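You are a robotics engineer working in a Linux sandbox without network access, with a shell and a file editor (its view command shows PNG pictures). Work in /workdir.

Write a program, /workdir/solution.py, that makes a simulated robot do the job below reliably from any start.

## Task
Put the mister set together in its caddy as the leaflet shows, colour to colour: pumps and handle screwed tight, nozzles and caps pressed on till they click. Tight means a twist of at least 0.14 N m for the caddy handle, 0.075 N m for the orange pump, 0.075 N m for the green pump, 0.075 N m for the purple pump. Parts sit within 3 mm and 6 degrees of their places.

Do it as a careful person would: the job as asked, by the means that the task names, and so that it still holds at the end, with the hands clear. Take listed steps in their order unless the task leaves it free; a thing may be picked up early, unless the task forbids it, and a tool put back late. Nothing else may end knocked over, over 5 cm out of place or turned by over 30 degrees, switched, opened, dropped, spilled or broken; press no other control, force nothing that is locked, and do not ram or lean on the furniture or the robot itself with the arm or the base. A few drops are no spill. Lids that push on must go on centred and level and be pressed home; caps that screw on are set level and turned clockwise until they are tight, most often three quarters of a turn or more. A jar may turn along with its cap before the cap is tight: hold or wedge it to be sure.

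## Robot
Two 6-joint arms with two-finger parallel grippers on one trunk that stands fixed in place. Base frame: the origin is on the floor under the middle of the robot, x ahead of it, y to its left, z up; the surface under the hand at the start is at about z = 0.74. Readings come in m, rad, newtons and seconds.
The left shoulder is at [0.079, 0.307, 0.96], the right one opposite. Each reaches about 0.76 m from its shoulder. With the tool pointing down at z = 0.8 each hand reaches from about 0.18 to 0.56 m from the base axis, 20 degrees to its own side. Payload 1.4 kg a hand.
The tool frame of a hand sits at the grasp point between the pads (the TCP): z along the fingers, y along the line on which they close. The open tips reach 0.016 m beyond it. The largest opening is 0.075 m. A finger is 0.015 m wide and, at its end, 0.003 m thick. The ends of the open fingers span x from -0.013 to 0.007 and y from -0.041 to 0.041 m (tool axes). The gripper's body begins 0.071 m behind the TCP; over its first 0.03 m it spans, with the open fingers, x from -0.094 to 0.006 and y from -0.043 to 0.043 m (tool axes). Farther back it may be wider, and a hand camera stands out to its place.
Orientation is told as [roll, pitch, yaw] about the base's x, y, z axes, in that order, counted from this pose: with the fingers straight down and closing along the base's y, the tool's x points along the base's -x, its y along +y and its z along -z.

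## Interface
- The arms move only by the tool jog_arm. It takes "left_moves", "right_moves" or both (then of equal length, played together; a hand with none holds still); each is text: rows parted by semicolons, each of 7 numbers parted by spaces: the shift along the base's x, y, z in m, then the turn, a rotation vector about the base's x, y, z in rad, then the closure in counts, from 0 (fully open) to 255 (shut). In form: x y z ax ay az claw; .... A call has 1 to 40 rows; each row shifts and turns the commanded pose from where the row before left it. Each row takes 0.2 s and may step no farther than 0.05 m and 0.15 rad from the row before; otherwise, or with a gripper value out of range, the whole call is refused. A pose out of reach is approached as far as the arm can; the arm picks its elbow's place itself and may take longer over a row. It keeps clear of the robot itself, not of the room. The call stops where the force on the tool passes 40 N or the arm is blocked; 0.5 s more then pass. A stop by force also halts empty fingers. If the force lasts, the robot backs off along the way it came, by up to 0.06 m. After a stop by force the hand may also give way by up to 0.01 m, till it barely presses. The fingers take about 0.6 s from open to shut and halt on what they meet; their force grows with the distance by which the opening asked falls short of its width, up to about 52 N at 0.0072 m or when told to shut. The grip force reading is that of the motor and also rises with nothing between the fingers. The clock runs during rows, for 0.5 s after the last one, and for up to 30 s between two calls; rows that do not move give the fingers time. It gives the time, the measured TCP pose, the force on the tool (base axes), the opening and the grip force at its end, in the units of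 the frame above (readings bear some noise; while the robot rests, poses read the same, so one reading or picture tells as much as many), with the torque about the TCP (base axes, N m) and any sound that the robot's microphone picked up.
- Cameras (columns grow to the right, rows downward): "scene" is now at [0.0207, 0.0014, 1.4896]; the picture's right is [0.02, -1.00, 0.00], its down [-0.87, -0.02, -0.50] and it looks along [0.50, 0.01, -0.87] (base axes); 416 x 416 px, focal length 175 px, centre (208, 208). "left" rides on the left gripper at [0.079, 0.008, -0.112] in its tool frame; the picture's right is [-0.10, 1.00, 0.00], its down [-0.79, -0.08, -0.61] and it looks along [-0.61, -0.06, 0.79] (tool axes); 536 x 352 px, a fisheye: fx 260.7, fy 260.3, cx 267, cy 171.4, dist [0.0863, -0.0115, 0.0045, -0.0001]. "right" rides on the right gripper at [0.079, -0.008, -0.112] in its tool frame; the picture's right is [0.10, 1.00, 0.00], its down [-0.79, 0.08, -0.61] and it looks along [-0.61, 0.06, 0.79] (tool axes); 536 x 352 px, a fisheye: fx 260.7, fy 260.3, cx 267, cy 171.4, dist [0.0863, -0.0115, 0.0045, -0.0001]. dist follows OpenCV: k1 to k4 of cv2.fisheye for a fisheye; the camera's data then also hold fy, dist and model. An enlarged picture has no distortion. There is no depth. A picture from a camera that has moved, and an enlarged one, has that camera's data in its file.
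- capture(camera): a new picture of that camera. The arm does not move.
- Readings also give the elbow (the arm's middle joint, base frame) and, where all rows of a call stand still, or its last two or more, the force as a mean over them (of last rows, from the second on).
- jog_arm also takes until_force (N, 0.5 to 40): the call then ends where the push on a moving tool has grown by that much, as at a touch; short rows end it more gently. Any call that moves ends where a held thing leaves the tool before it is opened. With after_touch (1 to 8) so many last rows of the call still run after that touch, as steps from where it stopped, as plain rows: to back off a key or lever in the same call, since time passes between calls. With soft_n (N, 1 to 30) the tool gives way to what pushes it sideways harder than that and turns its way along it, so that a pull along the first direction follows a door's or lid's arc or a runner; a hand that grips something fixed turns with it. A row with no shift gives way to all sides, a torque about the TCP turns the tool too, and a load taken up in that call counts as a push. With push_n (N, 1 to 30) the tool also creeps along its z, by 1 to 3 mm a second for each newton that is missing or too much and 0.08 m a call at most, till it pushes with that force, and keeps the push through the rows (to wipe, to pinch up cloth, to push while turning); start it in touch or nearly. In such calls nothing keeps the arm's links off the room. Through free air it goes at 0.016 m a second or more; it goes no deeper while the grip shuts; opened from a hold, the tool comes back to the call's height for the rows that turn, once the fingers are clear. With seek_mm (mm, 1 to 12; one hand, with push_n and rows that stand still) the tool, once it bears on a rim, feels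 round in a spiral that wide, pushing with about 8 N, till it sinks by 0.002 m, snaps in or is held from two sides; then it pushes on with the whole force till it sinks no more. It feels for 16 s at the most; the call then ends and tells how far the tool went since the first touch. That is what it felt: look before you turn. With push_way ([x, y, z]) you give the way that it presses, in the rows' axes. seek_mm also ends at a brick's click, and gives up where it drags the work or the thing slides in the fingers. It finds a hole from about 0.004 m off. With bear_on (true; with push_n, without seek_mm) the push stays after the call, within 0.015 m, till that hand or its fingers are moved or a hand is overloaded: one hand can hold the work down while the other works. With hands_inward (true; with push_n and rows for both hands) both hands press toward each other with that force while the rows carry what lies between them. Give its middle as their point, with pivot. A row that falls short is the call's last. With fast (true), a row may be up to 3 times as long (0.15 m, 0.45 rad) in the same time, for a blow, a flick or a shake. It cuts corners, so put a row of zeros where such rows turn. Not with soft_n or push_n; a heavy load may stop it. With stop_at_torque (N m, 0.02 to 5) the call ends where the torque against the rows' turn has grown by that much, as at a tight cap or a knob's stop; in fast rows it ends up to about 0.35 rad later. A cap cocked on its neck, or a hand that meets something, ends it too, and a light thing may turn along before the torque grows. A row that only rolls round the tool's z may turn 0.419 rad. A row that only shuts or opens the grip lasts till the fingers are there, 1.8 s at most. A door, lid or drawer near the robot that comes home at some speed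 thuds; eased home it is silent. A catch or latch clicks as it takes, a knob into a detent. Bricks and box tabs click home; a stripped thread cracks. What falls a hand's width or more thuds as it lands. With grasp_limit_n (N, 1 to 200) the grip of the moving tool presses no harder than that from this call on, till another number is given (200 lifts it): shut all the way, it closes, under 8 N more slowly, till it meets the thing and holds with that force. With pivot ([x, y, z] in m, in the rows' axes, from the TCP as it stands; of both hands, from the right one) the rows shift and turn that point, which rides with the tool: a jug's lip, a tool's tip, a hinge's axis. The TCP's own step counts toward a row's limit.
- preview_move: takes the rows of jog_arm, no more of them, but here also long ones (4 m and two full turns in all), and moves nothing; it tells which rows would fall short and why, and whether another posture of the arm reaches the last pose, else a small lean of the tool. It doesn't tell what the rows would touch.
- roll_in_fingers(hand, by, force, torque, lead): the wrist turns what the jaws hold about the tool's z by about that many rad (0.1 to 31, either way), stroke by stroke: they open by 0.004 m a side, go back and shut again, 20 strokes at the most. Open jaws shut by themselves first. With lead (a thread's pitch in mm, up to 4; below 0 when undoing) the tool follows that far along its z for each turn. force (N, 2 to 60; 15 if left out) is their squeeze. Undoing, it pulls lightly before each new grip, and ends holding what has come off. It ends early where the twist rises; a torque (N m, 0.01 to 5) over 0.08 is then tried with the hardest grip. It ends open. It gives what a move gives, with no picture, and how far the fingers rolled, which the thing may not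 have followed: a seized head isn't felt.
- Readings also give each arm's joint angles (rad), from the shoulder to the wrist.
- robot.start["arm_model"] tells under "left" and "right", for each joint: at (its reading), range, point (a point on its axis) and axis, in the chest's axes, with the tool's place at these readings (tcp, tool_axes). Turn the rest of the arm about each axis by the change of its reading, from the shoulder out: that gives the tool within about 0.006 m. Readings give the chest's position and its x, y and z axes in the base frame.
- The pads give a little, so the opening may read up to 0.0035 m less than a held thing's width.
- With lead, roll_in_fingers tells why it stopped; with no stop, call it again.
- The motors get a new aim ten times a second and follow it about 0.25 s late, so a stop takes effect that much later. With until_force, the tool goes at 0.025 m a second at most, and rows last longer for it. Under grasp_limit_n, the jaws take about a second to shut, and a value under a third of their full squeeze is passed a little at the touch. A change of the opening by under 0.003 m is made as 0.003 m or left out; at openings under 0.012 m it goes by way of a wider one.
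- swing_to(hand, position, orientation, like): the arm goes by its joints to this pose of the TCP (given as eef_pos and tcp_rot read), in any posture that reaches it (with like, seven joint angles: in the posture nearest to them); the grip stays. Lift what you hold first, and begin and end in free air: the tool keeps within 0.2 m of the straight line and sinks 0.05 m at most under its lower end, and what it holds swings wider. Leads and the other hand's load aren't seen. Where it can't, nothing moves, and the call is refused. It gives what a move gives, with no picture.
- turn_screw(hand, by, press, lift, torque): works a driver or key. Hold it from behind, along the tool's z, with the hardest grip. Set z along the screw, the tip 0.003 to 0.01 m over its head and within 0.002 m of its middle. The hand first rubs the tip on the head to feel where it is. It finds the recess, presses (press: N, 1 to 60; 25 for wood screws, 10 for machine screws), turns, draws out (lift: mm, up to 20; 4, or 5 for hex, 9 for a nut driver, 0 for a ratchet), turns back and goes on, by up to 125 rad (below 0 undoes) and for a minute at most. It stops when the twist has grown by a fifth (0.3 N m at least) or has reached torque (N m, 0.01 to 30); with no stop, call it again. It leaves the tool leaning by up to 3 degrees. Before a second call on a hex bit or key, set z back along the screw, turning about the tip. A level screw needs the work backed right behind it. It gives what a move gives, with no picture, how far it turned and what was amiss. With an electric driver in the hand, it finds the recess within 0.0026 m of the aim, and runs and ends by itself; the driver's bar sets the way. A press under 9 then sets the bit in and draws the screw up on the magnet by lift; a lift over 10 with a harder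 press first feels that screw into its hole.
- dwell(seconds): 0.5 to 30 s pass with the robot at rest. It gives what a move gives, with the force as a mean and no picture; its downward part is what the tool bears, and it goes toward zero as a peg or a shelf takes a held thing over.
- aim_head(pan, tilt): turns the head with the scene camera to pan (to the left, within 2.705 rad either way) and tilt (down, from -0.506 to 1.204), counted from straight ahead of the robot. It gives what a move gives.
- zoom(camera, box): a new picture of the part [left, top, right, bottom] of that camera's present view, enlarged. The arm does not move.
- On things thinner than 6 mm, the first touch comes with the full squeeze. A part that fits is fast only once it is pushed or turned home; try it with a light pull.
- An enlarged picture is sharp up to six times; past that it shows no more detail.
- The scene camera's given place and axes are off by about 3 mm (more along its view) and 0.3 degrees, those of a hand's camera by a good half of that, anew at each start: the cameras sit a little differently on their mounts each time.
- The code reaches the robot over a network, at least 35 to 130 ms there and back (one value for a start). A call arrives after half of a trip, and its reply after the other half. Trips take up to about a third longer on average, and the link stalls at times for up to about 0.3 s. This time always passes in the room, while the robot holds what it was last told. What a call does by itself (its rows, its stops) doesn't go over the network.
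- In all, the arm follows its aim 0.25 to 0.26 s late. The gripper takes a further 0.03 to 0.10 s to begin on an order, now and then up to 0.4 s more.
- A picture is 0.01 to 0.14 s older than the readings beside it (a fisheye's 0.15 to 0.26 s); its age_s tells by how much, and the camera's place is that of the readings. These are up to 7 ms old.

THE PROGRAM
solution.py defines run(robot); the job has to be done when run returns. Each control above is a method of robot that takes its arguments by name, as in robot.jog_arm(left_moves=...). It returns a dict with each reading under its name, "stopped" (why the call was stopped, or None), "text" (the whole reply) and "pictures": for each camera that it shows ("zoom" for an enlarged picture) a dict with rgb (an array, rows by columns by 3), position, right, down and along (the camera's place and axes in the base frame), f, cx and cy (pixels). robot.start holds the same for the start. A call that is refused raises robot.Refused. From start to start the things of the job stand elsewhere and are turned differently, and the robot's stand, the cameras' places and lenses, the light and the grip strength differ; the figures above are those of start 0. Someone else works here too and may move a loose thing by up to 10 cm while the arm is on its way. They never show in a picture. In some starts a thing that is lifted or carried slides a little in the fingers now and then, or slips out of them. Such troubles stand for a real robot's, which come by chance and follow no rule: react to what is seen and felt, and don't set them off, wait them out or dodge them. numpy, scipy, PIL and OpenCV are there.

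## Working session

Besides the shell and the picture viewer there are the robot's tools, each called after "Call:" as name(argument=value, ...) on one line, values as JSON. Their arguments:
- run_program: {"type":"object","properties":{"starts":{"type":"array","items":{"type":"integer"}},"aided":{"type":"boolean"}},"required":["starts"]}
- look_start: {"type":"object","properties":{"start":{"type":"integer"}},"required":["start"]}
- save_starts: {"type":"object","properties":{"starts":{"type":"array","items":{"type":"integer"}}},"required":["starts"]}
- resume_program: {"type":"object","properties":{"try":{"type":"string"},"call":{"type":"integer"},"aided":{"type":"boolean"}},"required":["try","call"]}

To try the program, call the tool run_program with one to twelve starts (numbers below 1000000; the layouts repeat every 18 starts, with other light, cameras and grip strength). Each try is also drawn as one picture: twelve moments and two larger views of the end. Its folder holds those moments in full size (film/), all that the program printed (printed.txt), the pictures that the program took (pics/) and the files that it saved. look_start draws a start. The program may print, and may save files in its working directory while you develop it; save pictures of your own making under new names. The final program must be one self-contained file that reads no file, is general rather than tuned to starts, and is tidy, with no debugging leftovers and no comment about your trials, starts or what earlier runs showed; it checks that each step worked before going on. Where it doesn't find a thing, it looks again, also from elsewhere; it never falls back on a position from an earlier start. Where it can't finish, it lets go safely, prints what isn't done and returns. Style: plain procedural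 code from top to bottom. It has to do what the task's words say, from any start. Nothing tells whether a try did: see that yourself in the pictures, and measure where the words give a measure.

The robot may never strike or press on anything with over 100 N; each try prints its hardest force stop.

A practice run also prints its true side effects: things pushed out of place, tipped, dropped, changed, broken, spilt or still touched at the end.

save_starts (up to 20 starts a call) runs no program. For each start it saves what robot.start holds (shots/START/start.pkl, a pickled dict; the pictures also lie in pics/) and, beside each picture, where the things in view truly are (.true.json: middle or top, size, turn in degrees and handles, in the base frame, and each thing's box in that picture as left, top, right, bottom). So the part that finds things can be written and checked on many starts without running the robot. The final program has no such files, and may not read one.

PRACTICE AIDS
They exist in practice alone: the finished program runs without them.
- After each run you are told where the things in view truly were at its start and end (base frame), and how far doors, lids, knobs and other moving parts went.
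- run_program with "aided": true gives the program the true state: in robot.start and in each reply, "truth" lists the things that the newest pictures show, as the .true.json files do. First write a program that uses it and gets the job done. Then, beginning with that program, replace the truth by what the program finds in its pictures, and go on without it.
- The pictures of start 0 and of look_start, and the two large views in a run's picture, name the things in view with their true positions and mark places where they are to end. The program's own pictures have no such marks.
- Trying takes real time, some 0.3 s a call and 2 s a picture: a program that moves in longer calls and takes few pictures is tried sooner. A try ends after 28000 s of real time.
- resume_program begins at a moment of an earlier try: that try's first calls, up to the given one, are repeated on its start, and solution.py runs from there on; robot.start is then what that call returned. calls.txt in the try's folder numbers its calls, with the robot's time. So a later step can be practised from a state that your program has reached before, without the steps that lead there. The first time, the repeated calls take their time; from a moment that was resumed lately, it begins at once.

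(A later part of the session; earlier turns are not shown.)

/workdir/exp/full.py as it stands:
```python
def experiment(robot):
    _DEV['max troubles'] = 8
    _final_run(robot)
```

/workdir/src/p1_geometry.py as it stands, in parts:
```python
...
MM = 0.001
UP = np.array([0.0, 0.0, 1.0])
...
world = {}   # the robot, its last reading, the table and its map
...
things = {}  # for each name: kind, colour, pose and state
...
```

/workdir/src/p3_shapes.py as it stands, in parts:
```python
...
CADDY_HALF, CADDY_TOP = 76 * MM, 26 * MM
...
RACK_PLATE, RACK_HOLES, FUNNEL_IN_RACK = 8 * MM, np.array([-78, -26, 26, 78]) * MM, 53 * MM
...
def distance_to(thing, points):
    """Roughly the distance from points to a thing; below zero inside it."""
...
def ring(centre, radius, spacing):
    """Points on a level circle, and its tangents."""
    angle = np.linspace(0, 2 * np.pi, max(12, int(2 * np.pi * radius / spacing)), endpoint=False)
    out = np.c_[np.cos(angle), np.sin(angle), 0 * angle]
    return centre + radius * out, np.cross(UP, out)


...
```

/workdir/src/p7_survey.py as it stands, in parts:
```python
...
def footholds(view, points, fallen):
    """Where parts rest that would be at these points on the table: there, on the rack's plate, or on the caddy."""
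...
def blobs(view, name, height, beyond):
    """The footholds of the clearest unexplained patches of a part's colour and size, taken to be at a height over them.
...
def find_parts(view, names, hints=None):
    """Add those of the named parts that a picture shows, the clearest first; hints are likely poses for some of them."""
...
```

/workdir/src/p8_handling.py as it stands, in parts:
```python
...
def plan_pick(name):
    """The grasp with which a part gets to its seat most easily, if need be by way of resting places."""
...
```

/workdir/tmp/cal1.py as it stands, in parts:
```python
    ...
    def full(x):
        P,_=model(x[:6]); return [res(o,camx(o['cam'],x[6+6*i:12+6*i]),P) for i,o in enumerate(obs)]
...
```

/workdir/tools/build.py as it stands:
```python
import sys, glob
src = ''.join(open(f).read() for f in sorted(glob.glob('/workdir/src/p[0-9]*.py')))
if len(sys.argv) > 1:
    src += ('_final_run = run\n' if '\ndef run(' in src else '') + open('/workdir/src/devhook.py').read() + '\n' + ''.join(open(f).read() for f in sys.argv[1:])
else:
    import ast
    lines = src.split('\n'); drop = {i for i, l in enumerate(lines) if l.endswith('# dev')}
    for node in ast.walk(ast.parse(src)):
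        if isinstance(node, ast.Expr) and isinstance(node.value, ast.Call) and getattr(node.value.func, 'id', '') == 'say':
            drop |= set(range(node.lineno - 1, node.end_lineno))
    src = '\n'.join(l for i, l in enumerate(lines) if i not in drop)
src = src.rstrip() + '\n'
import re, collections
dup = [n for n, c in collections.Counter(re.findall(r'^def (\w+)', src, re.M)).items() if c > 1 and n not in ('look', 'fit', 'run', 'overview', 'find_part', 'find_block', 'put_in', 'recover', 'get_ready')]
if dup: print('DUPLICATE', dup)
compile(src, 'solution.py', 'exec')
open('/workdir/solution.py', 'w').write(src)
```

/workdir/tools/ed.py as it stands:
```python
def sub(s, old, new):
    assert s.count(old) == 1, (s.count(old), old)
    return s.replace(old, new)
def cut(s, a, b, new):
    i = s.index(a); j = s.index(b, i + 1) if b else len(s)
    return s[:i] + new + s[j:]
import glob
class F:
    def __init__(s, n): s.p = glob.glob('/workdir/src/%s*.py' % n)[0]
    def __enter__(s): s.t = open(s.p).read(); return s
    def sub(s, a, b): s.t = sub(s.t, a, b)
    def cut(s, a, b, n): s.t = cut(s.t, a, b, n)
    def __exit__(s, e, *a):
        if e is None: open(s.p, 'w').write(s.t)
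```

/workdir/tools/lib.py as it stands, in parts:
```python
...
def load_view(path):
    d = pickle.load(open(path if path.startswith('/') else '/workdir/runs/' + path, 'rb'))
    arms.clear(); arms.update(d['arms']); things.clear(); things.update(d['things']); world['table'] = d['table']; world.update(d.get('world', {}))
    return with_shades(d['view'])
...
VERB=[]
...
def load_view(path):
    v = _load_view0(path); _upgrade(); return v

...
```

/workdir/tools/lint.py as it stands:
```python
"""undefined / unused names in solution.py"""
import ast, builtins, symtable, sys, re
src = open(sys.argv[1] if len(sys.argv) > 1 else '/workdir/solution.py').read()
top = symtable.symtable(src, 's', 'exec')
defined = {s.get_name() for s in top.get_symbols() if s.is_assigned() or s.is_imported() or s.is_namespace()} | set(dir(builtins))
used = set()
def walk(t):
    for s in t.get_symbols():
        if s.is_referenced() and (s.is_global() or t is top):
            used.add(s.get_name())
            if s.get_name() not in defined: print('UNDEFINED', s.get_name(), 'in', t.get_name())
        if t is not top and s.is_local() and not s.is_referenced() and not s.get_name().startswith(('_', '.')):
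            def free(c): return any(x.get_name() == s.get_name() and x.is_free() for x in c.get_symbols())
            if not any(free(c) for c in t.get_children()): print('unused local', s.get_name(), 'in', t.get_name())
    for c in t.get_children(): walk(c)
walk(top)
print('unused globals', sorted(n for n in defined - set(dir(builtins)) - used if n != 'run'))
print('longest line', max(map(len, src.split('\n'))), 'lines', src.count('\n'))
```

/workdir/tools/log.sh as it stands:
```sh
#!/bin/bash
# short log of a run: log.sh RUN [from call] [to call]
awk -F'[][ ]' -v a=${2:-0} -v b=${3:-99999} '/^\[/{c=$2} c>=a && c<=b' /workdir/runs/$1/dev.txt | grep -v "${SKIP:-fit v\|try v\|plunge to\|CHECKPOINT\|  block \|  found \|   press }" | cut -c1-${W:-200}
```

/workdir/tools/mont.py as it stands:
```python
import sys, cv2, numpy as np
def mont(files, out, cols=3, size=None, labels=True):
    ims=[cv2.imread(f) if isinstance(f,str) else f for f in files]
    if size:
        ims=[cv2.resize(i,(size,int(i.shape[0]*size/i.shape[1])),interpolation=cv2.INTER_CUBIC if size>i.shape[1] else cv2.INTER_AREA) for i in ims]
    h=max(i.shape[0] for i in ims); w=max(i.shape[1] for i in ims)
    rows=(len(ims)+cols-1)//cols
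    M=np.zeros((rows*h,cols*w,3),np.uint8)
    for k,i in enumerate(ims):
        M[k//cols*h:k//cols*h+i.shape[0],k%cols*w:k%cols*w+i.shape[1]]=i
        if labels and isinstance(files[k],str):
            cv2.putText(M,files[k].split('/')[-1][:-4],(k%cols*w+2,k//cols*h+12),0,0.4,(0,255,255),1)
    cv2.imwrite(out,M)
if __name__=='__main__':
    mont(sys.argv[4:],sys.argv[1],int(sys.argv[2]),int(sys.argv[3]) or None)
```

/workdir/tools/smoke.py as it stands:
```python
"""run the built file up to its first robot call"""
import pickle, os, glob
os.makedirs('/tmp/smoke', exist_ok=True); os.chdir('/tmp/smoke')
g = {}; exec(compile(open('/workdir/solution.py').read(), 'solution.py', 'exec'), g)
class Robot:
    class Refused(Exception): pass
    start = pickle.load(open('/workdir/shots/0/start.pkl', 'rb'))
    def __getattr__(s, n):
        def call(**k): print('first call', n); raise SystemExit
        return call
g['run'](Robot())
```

View /workdir/tmp/a.png

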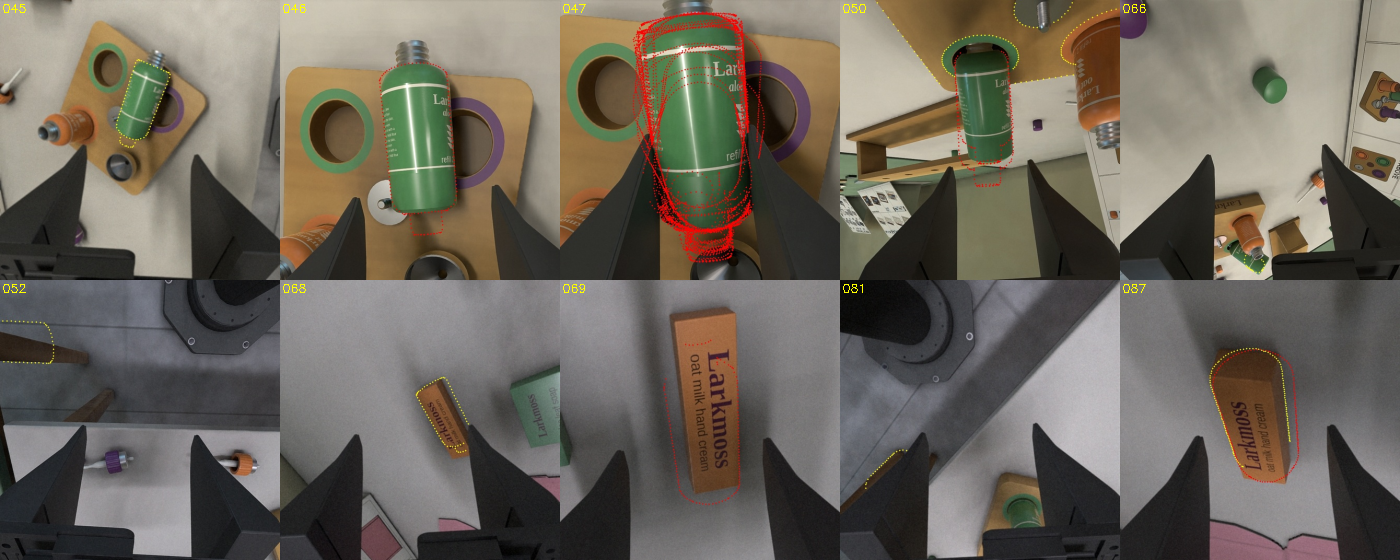

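```bash
cd /workdir && python3 - <<'E'
import sys; sys.path.insert(0,'tools')
from ed import F
with F('p7') as f:
    f.sub("for yaw in (-0.1, 0, 0.1) for along","for yaw in (-0.1, 0, 0.1, np.pi) for along")
E
cat > tmp/h4.py <<'E'
import sys,time; sys.path.insert(0,'/workdir/tools')
from lib import *
v=load_view('051_start167/v/045.pkl'); VERB.append(1)
find_parts(v,['green bottle'])
E
OMP_NUM_THREADS=1 python3 tmp/h4.py
export SKIP='fit v\|plunge\|press\|block\|stroke\|CHECKP\|reach miss\|fence\|attempt '; for s in 159 161 163 160; do echo == $s; W=150 tools/log.sh 051_start$s | awk '/DROPPING funnel/{p=1} /GIVING UP|DONE funnel/{p=0} p' | grep "funnel" | head -14; done; ls runs/051_start1{59,61}/cp_funnel*
```

```text
  found green bottle 0.71 [484.98 -86.89 785.71] [-0.43 -0.9   0.02]
== 159
[111 228s] DROPPING funnel [ 557.94 -188.04  845.99] [ 0. -0.  1.]
[127 241s]    try v26 funnel 0.93
[127 241s]   found funnel 0.93 [ 543.12 -177.73  747.67] [-0.61  0.66  0.43]
[131 270s]    try v27 funnel 0.73
[131 270s]   found funnel 0.73 [ 547.03 -180.65  746.56] [-0.63  0.65  0.42]
[131 270s] TROUBLE neither hand can get the funnel to its place ['attempt', 'put_in', 'put_in', 'put_in', 'pick', 'grasp', 'hover_at', 'plan_pick']
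[174 344s] TROUBLE neither hand can get the funnel to its place ['attempt', 'put_in', 'put_in', 'put_in', 'pick', 'grasp', 'hover_at', 'plan_pick']
[202 393s] TROUBLE neither hand can get the funnel to its place ['attempt', 'put_in', 'put_in', 'put_in', 'pick', 'grasp', 'hover_at', 'plan_pick']
[246 456s] TROUBLE neither hand can get the funnel to its place ['attempt', 'put_in', 'put_in', 'put_in', 'pick', 'grasp', 'hover_at', 'plan_pick']
== 161
[97 197s] DROPPING funnel [423.47  27.17 839.29] [0. 0. 1.]
[113 211s]    try v23 funnel 0.95
[113 211s]   found funnel 0.95 [383.5   51.7  747.89] [ 0.86 -0.25  0.45]
[117 228s]    try v24 funnel 0.69
[117 228s]   found funnel 0.69 [447.38  23.83 739.94] [ 0.83 -0.11  0.55]
[117 228s]  plan funnel left lean -90 span 36 roll 0.00 open 56 grasp 2.7 total 16.0
[121 250s]    try v25 funnel 0.55
[121 250s]  plan funnel left lean -80 span 36 roll 0.00 open 46 grasp 10.5 total 23.2
[125 263s]    try v26 funnel 0.58
[125 263s] TROUBLE neither hand can get the funnel to its place ['attempt', 'put_in', 'put_in', 'put_in', 'pick', 'grasp', 'hover_at', 'plan_pick']
[137 276s]    try v27 funnel 0.88
[137 276s]   found funnel 0.88 [939.82 -71.04 745.27] [ 0.16 -0.9   0.4 ]
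[186 352s] TROUBLE neither camera gets a view of the funnel ['attempt', 'put_in', 'put_in', 'put_in', 'pick', 'grasp', 'hover_at', 'look_closely', 'cl
[194 352s] TROUBLE neither camera gets a view of the funnel ['attempt', 'put_in', 'put_in', 'put_in', 'pick', 'grasp', 'hover_at', 'look_closely', 'cl
== 163
[97 184s] DROPPING funnel [ 584.77 -186.33  841.25] [ 0.01 -0.    1.  ]
[113 198s]    try v23 funnel 0.87
[113 198s]   found funnel 0.87 [ 690.26 -228.58  739.48] [-0.74  0.51  0.43]
[117 217s] TROUBLE the funnel is not where it seemed to be ['attempt', 'put_in', 'put_in', 'put_in', 'pick', 'grasp', 'hover_at', 'look_closely']
[129 229s]    try v25 funnel 0.86
[129 229s]   found funnel 0.86 [ 690.38 -218.37  743.88] [-0.86  0.26  0.43]
[133 247s] TROUBLE the funnel is not where it seemed to be ['attempt', 'put_in', 'put_in', 'put_in', 'pick', 'grasp', 'hover_at', 'look_closely']
[145 259s]    try v27 funnel 0.86
[145 259s]   found funnel 0.86 [ 689.93 -219.24  743.87] [-0.86  0.28  0.43]
[149 277s] TROUBLE the funnel is not where it seemed to be ['attempt', 'put_in', 'put_in', 'put_in', 'pick', 'grasp', 'hover_at', 'look_closely']
[161 289s]    try v29 funnel 0.86
[161 289s]   found funnel 0.86 [ 690.04 -218.96  743.86] [-0.86  0.27  0.43]
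[165 308s] TROUBLE the funnel is not where it seemed to be ['attempt', 'put_in', 'put_in', 'put_in', 'pick', 'grasp', 'hover_at', 'look_closely']
[177 319s]    try v31 funnel 0.87
== 160
[111 176s] DROPPING funnel [577.93 -82.88 845.9 ] [-0.01  0.    1.  ]
[134 190s]    try v23 funnel 0.91
[134 190s]   found funnel 0.91 [619.38 -90.25 749.39] [-0.88  0.23  0.41]
[138 208s]    try v24 funnel 0.71
[138 208s]   found funnel 0.71 [612.35 -70.57 752.41] [-0.81 -0.29  0.5 ]
[138 208s]  plan funnel left lean -20 span 36 roll 0.00 open 46 grasp 21.6 total 22.1
[147 237s] TROUBLE the fingers have missed the funnel ['attempt', 'put_in', 'put_in', 'put_in', 'pick', 'grasp']
[168 250s]    try v26 funnel 0.61
[183 250s]    try v27 funnel 0.63
[187 278s]    try v28 funnel 0.69
[187 278s]   found funnel 0.69 [567.78 -69.16 747.71] [0.92 0.21 0.32]
[187 278s]  plan funnel right lean -100 span 36 roll 0.00 open 46 grasp 8.3 total 23.8
[192 305s]    try v29 funnel 0.30
[192 305s] TROUBLE the funnel is not where it was ['attempt', 'put_in', 'put_in', 'put_in', 'pick', 'grasp', 'hover_at', 'refit_resting']
runs/051_start159/cp_funnel_100.pkl
runs/051_start159/cp_funnel_127.pkl
runs/051_start159/cp_funnel_174.pkl
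runs/051_start159/cp_funnel_202.pkl
runs/051_start159/cp_funnel_246.pkl
runs/051_start161/cp_funnel_113.pkl
runs/051_start161/cp_funnel_164.pkl
runs/051_start161/cp_funnel_186.pkl
runs/051_start161/cp_funnel_194.pkl
runs/051_start161/cp_funnel_86.pkl
```

```bash
cd /workdir && python3 tools/mont.py tmp/a.png 4 350 runs/051_start159/v/027.jpg runs/051_start161/v/0{24,25}.jpg runs/051_start163/v/024.jpg runs/051_start160/v/0{24,25,28,29}.jpg; sed -n 100,193p src/p4_vision.py
```

```text
    keep[keep] = ~hidden(view, placed[keep], own, -0.15 * MM)
    keep[keep] = ~hidden(view, placed[keep], others, max(1.0 * MM, spacing / 3))
    return points[keep], tangents[keep]


def pixels_and_normals(view, pose, points, tangents):
    pixels = project(view, apply(pose, points))
    along = unit(project(view, apply(pose, points + 1e-4 * tangents)) - pixels)
    return pixels, np.c_[along[:, 1], -along[:, 0]]


def sample(image, pixels):
    pixels = pixels.astype(np.float32)
    return cv2.remap(image, pixels[..., 0], pixels[..., 1], cv2.INTER_LINEAR, borderMode=cv2.BORDER_REPLICATE)


def find_edges(view, pixels, normals, reach):
    """For each pixel, how far along its normal the clearest edge lies, and whether there is one."""
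    offsets = np.arange(-reach - 1.5, reach + 1.6, 0.5)
    colours = sample(view['smooth'], pixels[:, None] + offsets[:, None] * normals[:, None])
    steps = (colours[:, 4:] - colours[:, :-4]) / (colours.mean(1, keepdims=True) + 12)
    grey = steps.mean(2, keepdims=True)
    change = np.hypot(2.5 * length(steps - grey), grey[..., 0])
    before, middle, after, offsets = change[:, :-2], change[:, 1:-1], change[:, 2:], offsets[3:-3]
    peaks = middle * (middle >= before) * (middle >= after)
    pick = np.arange(len(pixels)), np.argmax(peaks * np.exp(-0.5 * (offsets / reach) ** 2), 1)
    bend = np.minimum(before[pick] - 2 * middle[pick] + after[pick], -1e-9)
    return offsets[pick[1]] + 0.25 * np.clip((before[pick] - after[pick]) / bend, -1, 1), peaks[pick] > 0.05


def best_slide(view, pixels, normals, reach):
    """The shift in the picture, within reach, that lays lines on the most edges."""
    step = max(1, round(reach / 12))
    if step not in view['blurred']:
        view['blurred'][step] = cv2.GaussianBlur(view['shades'], (0, 0), step)
    shades = view['blurred'][step]
    slides = np.array([s for s in itertools.product(np.arange(-reach, reach + step, step), repeat=2) if np.hypot(*s) <= reach])
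    thin = max(1, len(pixels) // 80)
    spots, across = pixels[::thin] + slides[:, None], normals[::thin] * 1.5 * step
    change = length(sample(shades, spots + across) - sample(shades, spots - across))
    score = np.tanh(change / 0.3).mean(1) * (1 - 0.15 * (length(slides) / reach) ** 2)
    return slides[np.argmax(score)]


def fit(view, pieces, pose, frame, spread, reach, others=(), blur=0.25 * MM):
    """Fit a group of pieces to a picture's edges, starting within reach of a pose.

    The group may shift along and turn about the axes of frame, by about spread. It may also seem larger or smaller
    than it is, by about blur. Gives the pose, the share of its lines that lie on edges, and the covariance of the six
    changes.
    """
    spread = np.asarray(spread, float)
    to_frame = inverse(frame) @ pose
    points, tangents = visible_lines(view, pieces, pose, others)
    if len(points) < 15:
        return pose, 0.0, np.diag(spread ** 2)
    scale = view['f'] / length(pose[:3, 3] - view['eye'])
    slide = best_slide(view, *pixels_and_normals(view, pose, points, tangents), max(3.0, reach * scale))
    change = np.zeros(7)
    for search in (None, 12, 9, 7, 5, 4, 3, 2.5, 2.5):
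        now = frame @ nudge(change[:6] * spread) @ to_frame
        if search in (12, 7, 3):
            points, tangents = visible_lines(view, pieces, now, others)
            if len(points) < 15:
                return pose, 0.0, np.diag(spread ** 2)
        pixels, normals = pixels_and_normals(view, now, points, tangents)
        swell = ((pixels - pixels.mean(0)) * normals).sum(1)
        swell *= blur * scale * (pieces[0][0] in SHAPES) / (np.sqrt(np.mean(swell ** 2)) + 1)
        pixels = pixels + change[6] * swell[:, None] * normals
        found, good = (normals @ slide, np.ones(len(points), bool)) if search is None else find_edges(view, pixels, normals, search)
        edges = pixels + found[:, None] * normals
        for _ in range(3):
            trials = [frame @ nudge((change[:6] + 1e-3 * e) * spread) @ to_frame for e in np.vstack([np.zeros(6), np.eye(6)])]
            gaps = np.array([((project(view, apply(trial, points)) - edges) * normals).sum(1) + change[6] * swell for trial in trials])
            slope = np.c_[(gaps[1:] - gaps[0]).T / 1e-3, swell * (abs(change[6]) < 2.5)]
            weight = good / (1 + (gaps[0] / (0.35 * (search or 100))) ** 2) * min(1.0, 60 / len(points))
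            information = slope.T @ (slope * weight[:, None]) + np.eye(7)
            change = change - np.linalg.solve(information, slope.T @ (weight * gaps[0]) + change * ([1] * 6 + [abs(change[6]) < 2.5]))
            change[6] = np.clip(change[6], -2.5, 2.5)
    share = float(np.mean(good & (np.abs(gaps[0]) < 1.5)))
    return frame @ nudge(change[:6] * spread) @ to_frame, share, inverse(information)[:6, :6] * np.outer(spread, spread)


def fit_widely(view, pieces, pose, frame, spread, reach, others=(), starts=14):
    """Fit from starts that are scattered about a pose, till one fit is plainly right."""
    best = fit(view, pieces, pose, frame, spread, reach, others)
    for six in np.random.default_rng(0).uniform(-1.2, 1.2, (starts - 1, 6)) * spread:
        if best[1] > 0.87:
            break
        other = fit(view, pieces, frame @ nudge(six) @ inverse(frame) @ pose, frame, spread, reach, others)
        best = other if other[1] > best[1] + 0.06 else best
    return best
```

View /workdir/tmp/a.png

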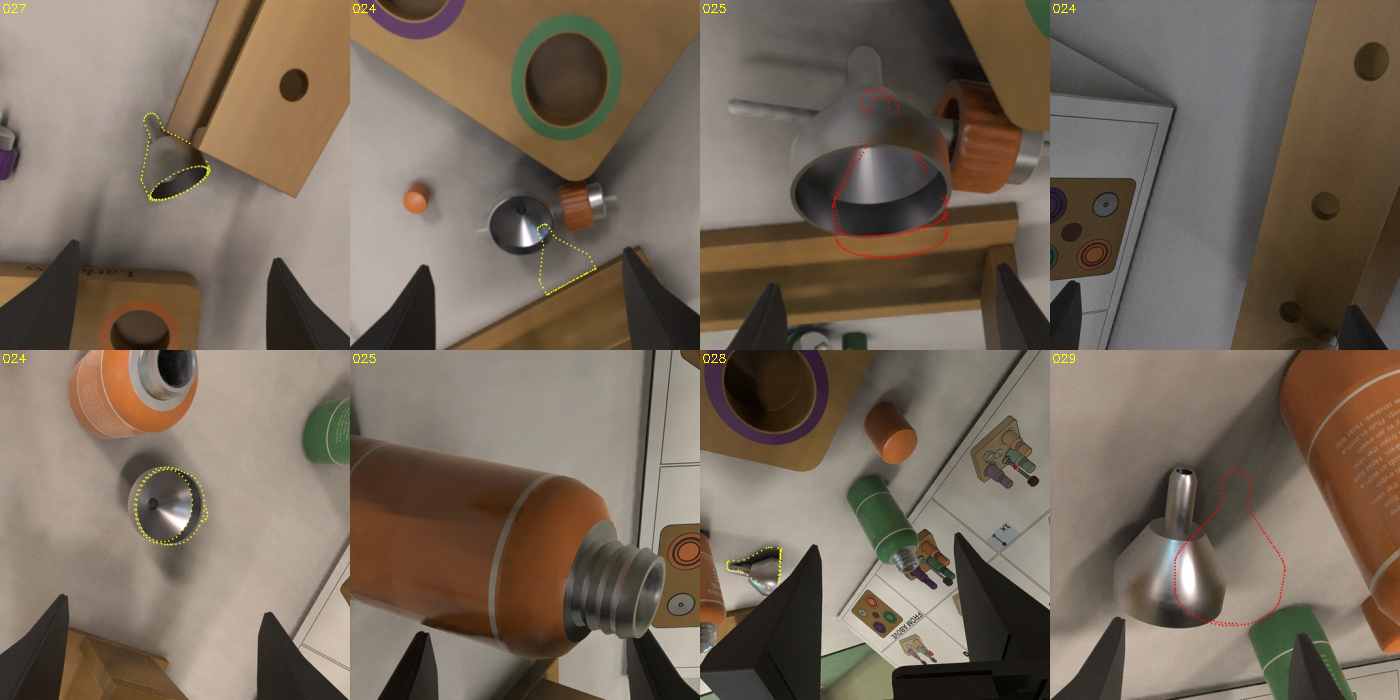

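```bash
cd /workdir && python3 - <<'E'
import sys; sys.path.insert(0,'tools')
from ed import F
with F('p7') as f:
    f.cut("def footholds(", "def blobs(", '''def footholds(view, points, fallen):
    """Where parts rest that would be at these points on the table: there, or on the rack's plate.

    Parts that have fallen may also be on top of the caddy or the rack.
    """
    feet = np.c_[points[:, :2], np.full(len(points), world['table'])]
    slopes = (view['eye'] - points) / (view['eye'] - points)[:, 2:]
    tops = []
    for kind, height in (('rack', RACK_PLATE), ('caddy', CADDY_TOP), ('rack', RACK_TOP))[:3 if fallen else 1]:
        if kind in things:
            raised_feet = feet + slopes * height
            tops.append((raised_feet, distance_to(things[kind], raised_feet - UP * 3 * MM) < 0, height))
    for raised_feet, on_it, height in tops:
        feet = np.vstack([raised_feet[on_it], feet]) if height == RACK_TOP else np.where(on_it[:, None], raised_feet, feet)
    return feet


''')
with F('p3') as f:
    f.sub("RACK_PLATE, RACK_HOLES, FUNNEL_IN_RACK = 8 * MM, np.array([-78, -26, 26, 78]) * MM, 53 * MM",
          "RACK_PLATE, RACK_TOP, RACK_HOLES, FUNNEL_IN_RACK = 8 * MM, 70 * MM, np.array([-78, -26, 26, 78]) * MM, 53 * MM")
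    f.sub("ring([0, y, 70 * MM], 5 * MM, spacing)", "ring([0, y, RACK_TOP], 5 * MM, spacing)")
with F('p7') as f:
    f.cut("    tops = []\n", "def blobs(", '''    lowest, slopes = feet, slopes
''' ) if False else None
    f.cut("    feet = np.c_[points[:, :2], np.full(len(points), world['table'])]\n    slopes", "def blobs(", '''    on_table = np.c_[points[:, :2], np.full(len(points), world['table'])]
    slopes = (view['eye'] - points) / (view['eye'] - points)[:, 2:]
    feet = on_table
    for kind, height in (('rack', RACK_PLATE), ('caddy', CADDY_TOP), ('rack', RACK_TOP))[:3 if fallen else 1]:
        if kind in things:
            higher = on_table + slopes * height
            on_it = distance_to(things[kind], higher - UP * 3 * MM) < 0
            feet = np.vstack([higher[on_it], feet]) if height == RACK_TOP else np.where(on_it[:, None], higher, feet)
    return feet


''')
E
grep -n "def footholds" -A18 src/p7_survey.py; cat > tmp/h4.py <<'E'
import sys,time; sys.path.insert(0,'/workdir/tools')
from lib import *
v=load_view('051_start163/v/023.pkl'); VERB.append(1); things.pop('funnel',0); world['fallen'].add('funnel')
find_parts(v,['funnel'])
try: plan_pick('funnel')
except Trouble as e: print(e)
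E
OMP_NUM_THREADS=1 python3 tmp/h4.py; python3 tools/build.py exp/log.py exp/full.py && python3 tools/lint.py | grep -v "unused local"; OMP_NUM_THREADS=1 python3 tools/smoke.py 2>&1 | tail -2
```

```text
156:def footholds(view, points, fallen):
157-    """Where parts rest that would be at these points on the table: there, or on the rack's plate.
158-
159-    Parts that have fallen may also be on top of the caddy or the rack.
160-    """
161-    on_table = np.c_[points[:, :2], np.full(len(points), world['table'])]
162-    slopes = (view['eye'] - points) / (view['eye'] - points)[:, 2:]
163-    feet = on_table
164-    for kind, height in (('rack', RACK_PLATE), ('caddy', CADDY_TOP), ('rack', RACK_TOP))[:3 if fallen else 1]:
165-        if kind in things:
166-            higher = on_table + slopes * height
167-            on_it = distance_to(things[kind], higher - UP * 3 * MM) < 0
168-            feet = np.vstack([higher[on_it], feet]) if height == RACK_TOP else np.where(on_it[:, None], higher, feet)
169-    return feet
170-
171-
172-def blobs(view, name, height, beyond):
173-    """The footholds of the clearest unexplained patches of a part's colour and size, taken to be at a height over them.
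174-
  found funnel 0.96 [ 586.81 -187.56  810.85] [-0.  0.  1.]
 plan funnel right lean -30 span 36 roll 0.00 open 56 grasp 0.8 total 3.6
unused globals ['restore']
longest line 235 lines 2547
first call jog_arm
```

```bash
cd /workdir && wc -l src/*.py solution.py && ls runs | tail -5
```

```text
    72 src/dev.py
    68 src/devhook.py
    41 src/kin.py
   236 src/p1_geometry.py
   166 src/p2_motion.py
   143 src/p3_shapes.py
   193 src/p4_vision.py
    88 src/p5_calibration.py
   156 src/p6_planning.py
   488 src/p7_survey.py
   445 src/p8_handling.py
   543 src/p9_assembly.py
    33 src/vis.py
  2547 solution.py
  5219 total
051_start163
051_start164
051_start165
051_start166
051_start167
```

```bash
cd /workdir
cat exp/log.py exp/full.py && python3 tools/build.py exp/log.py exp/full.py && python3 tools/lint.py | grep -v "unused local"; OMP_NUM_THREADS=1 python3 tools/smoke.py | tail -5; cp -r src src_bak_052
```

```text
def true_of(n): return _DEV.get('truth', {}).get({'funnel': 'refill funnel', 'handle': 'caddy handle', 'caddy': 'bamboo caddy'}.get(n, n))
_put_in0 = put_in
def put_in(name):
    if is_set(name): return
    checkpoint('%s_%d' % (name.replace(' ', '_'), _DEV['calls']))
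    _put_in0(name)
    t, c = true_of(name), true_of('caddy')
    say('DONE', name, t and c and ((np.array(t['centre']) - c['centre']) * 1000, t['tilt'], c['centre'], c['yaw']), 'cpu %.0f' % _time.process_time())
_recover0 = recover
def recover():
    _DEV['troubles'] = _DEV.get('troubles', 0) + 1
    if _DEV['troubles'] > _DEV.get('max troubles', 8): raise RuntimeError('too many troubles')
    _recover0()
_get_ready0 = get_ready
def get_ready():
    _get_ready0(); checkpoint('ready')
def experiment(robot):
    _DEV['max troubles'] = 8
    _final_run(robot)
unused globals ['restore']
longest line 235 lines 2547
first call jog_arm
```

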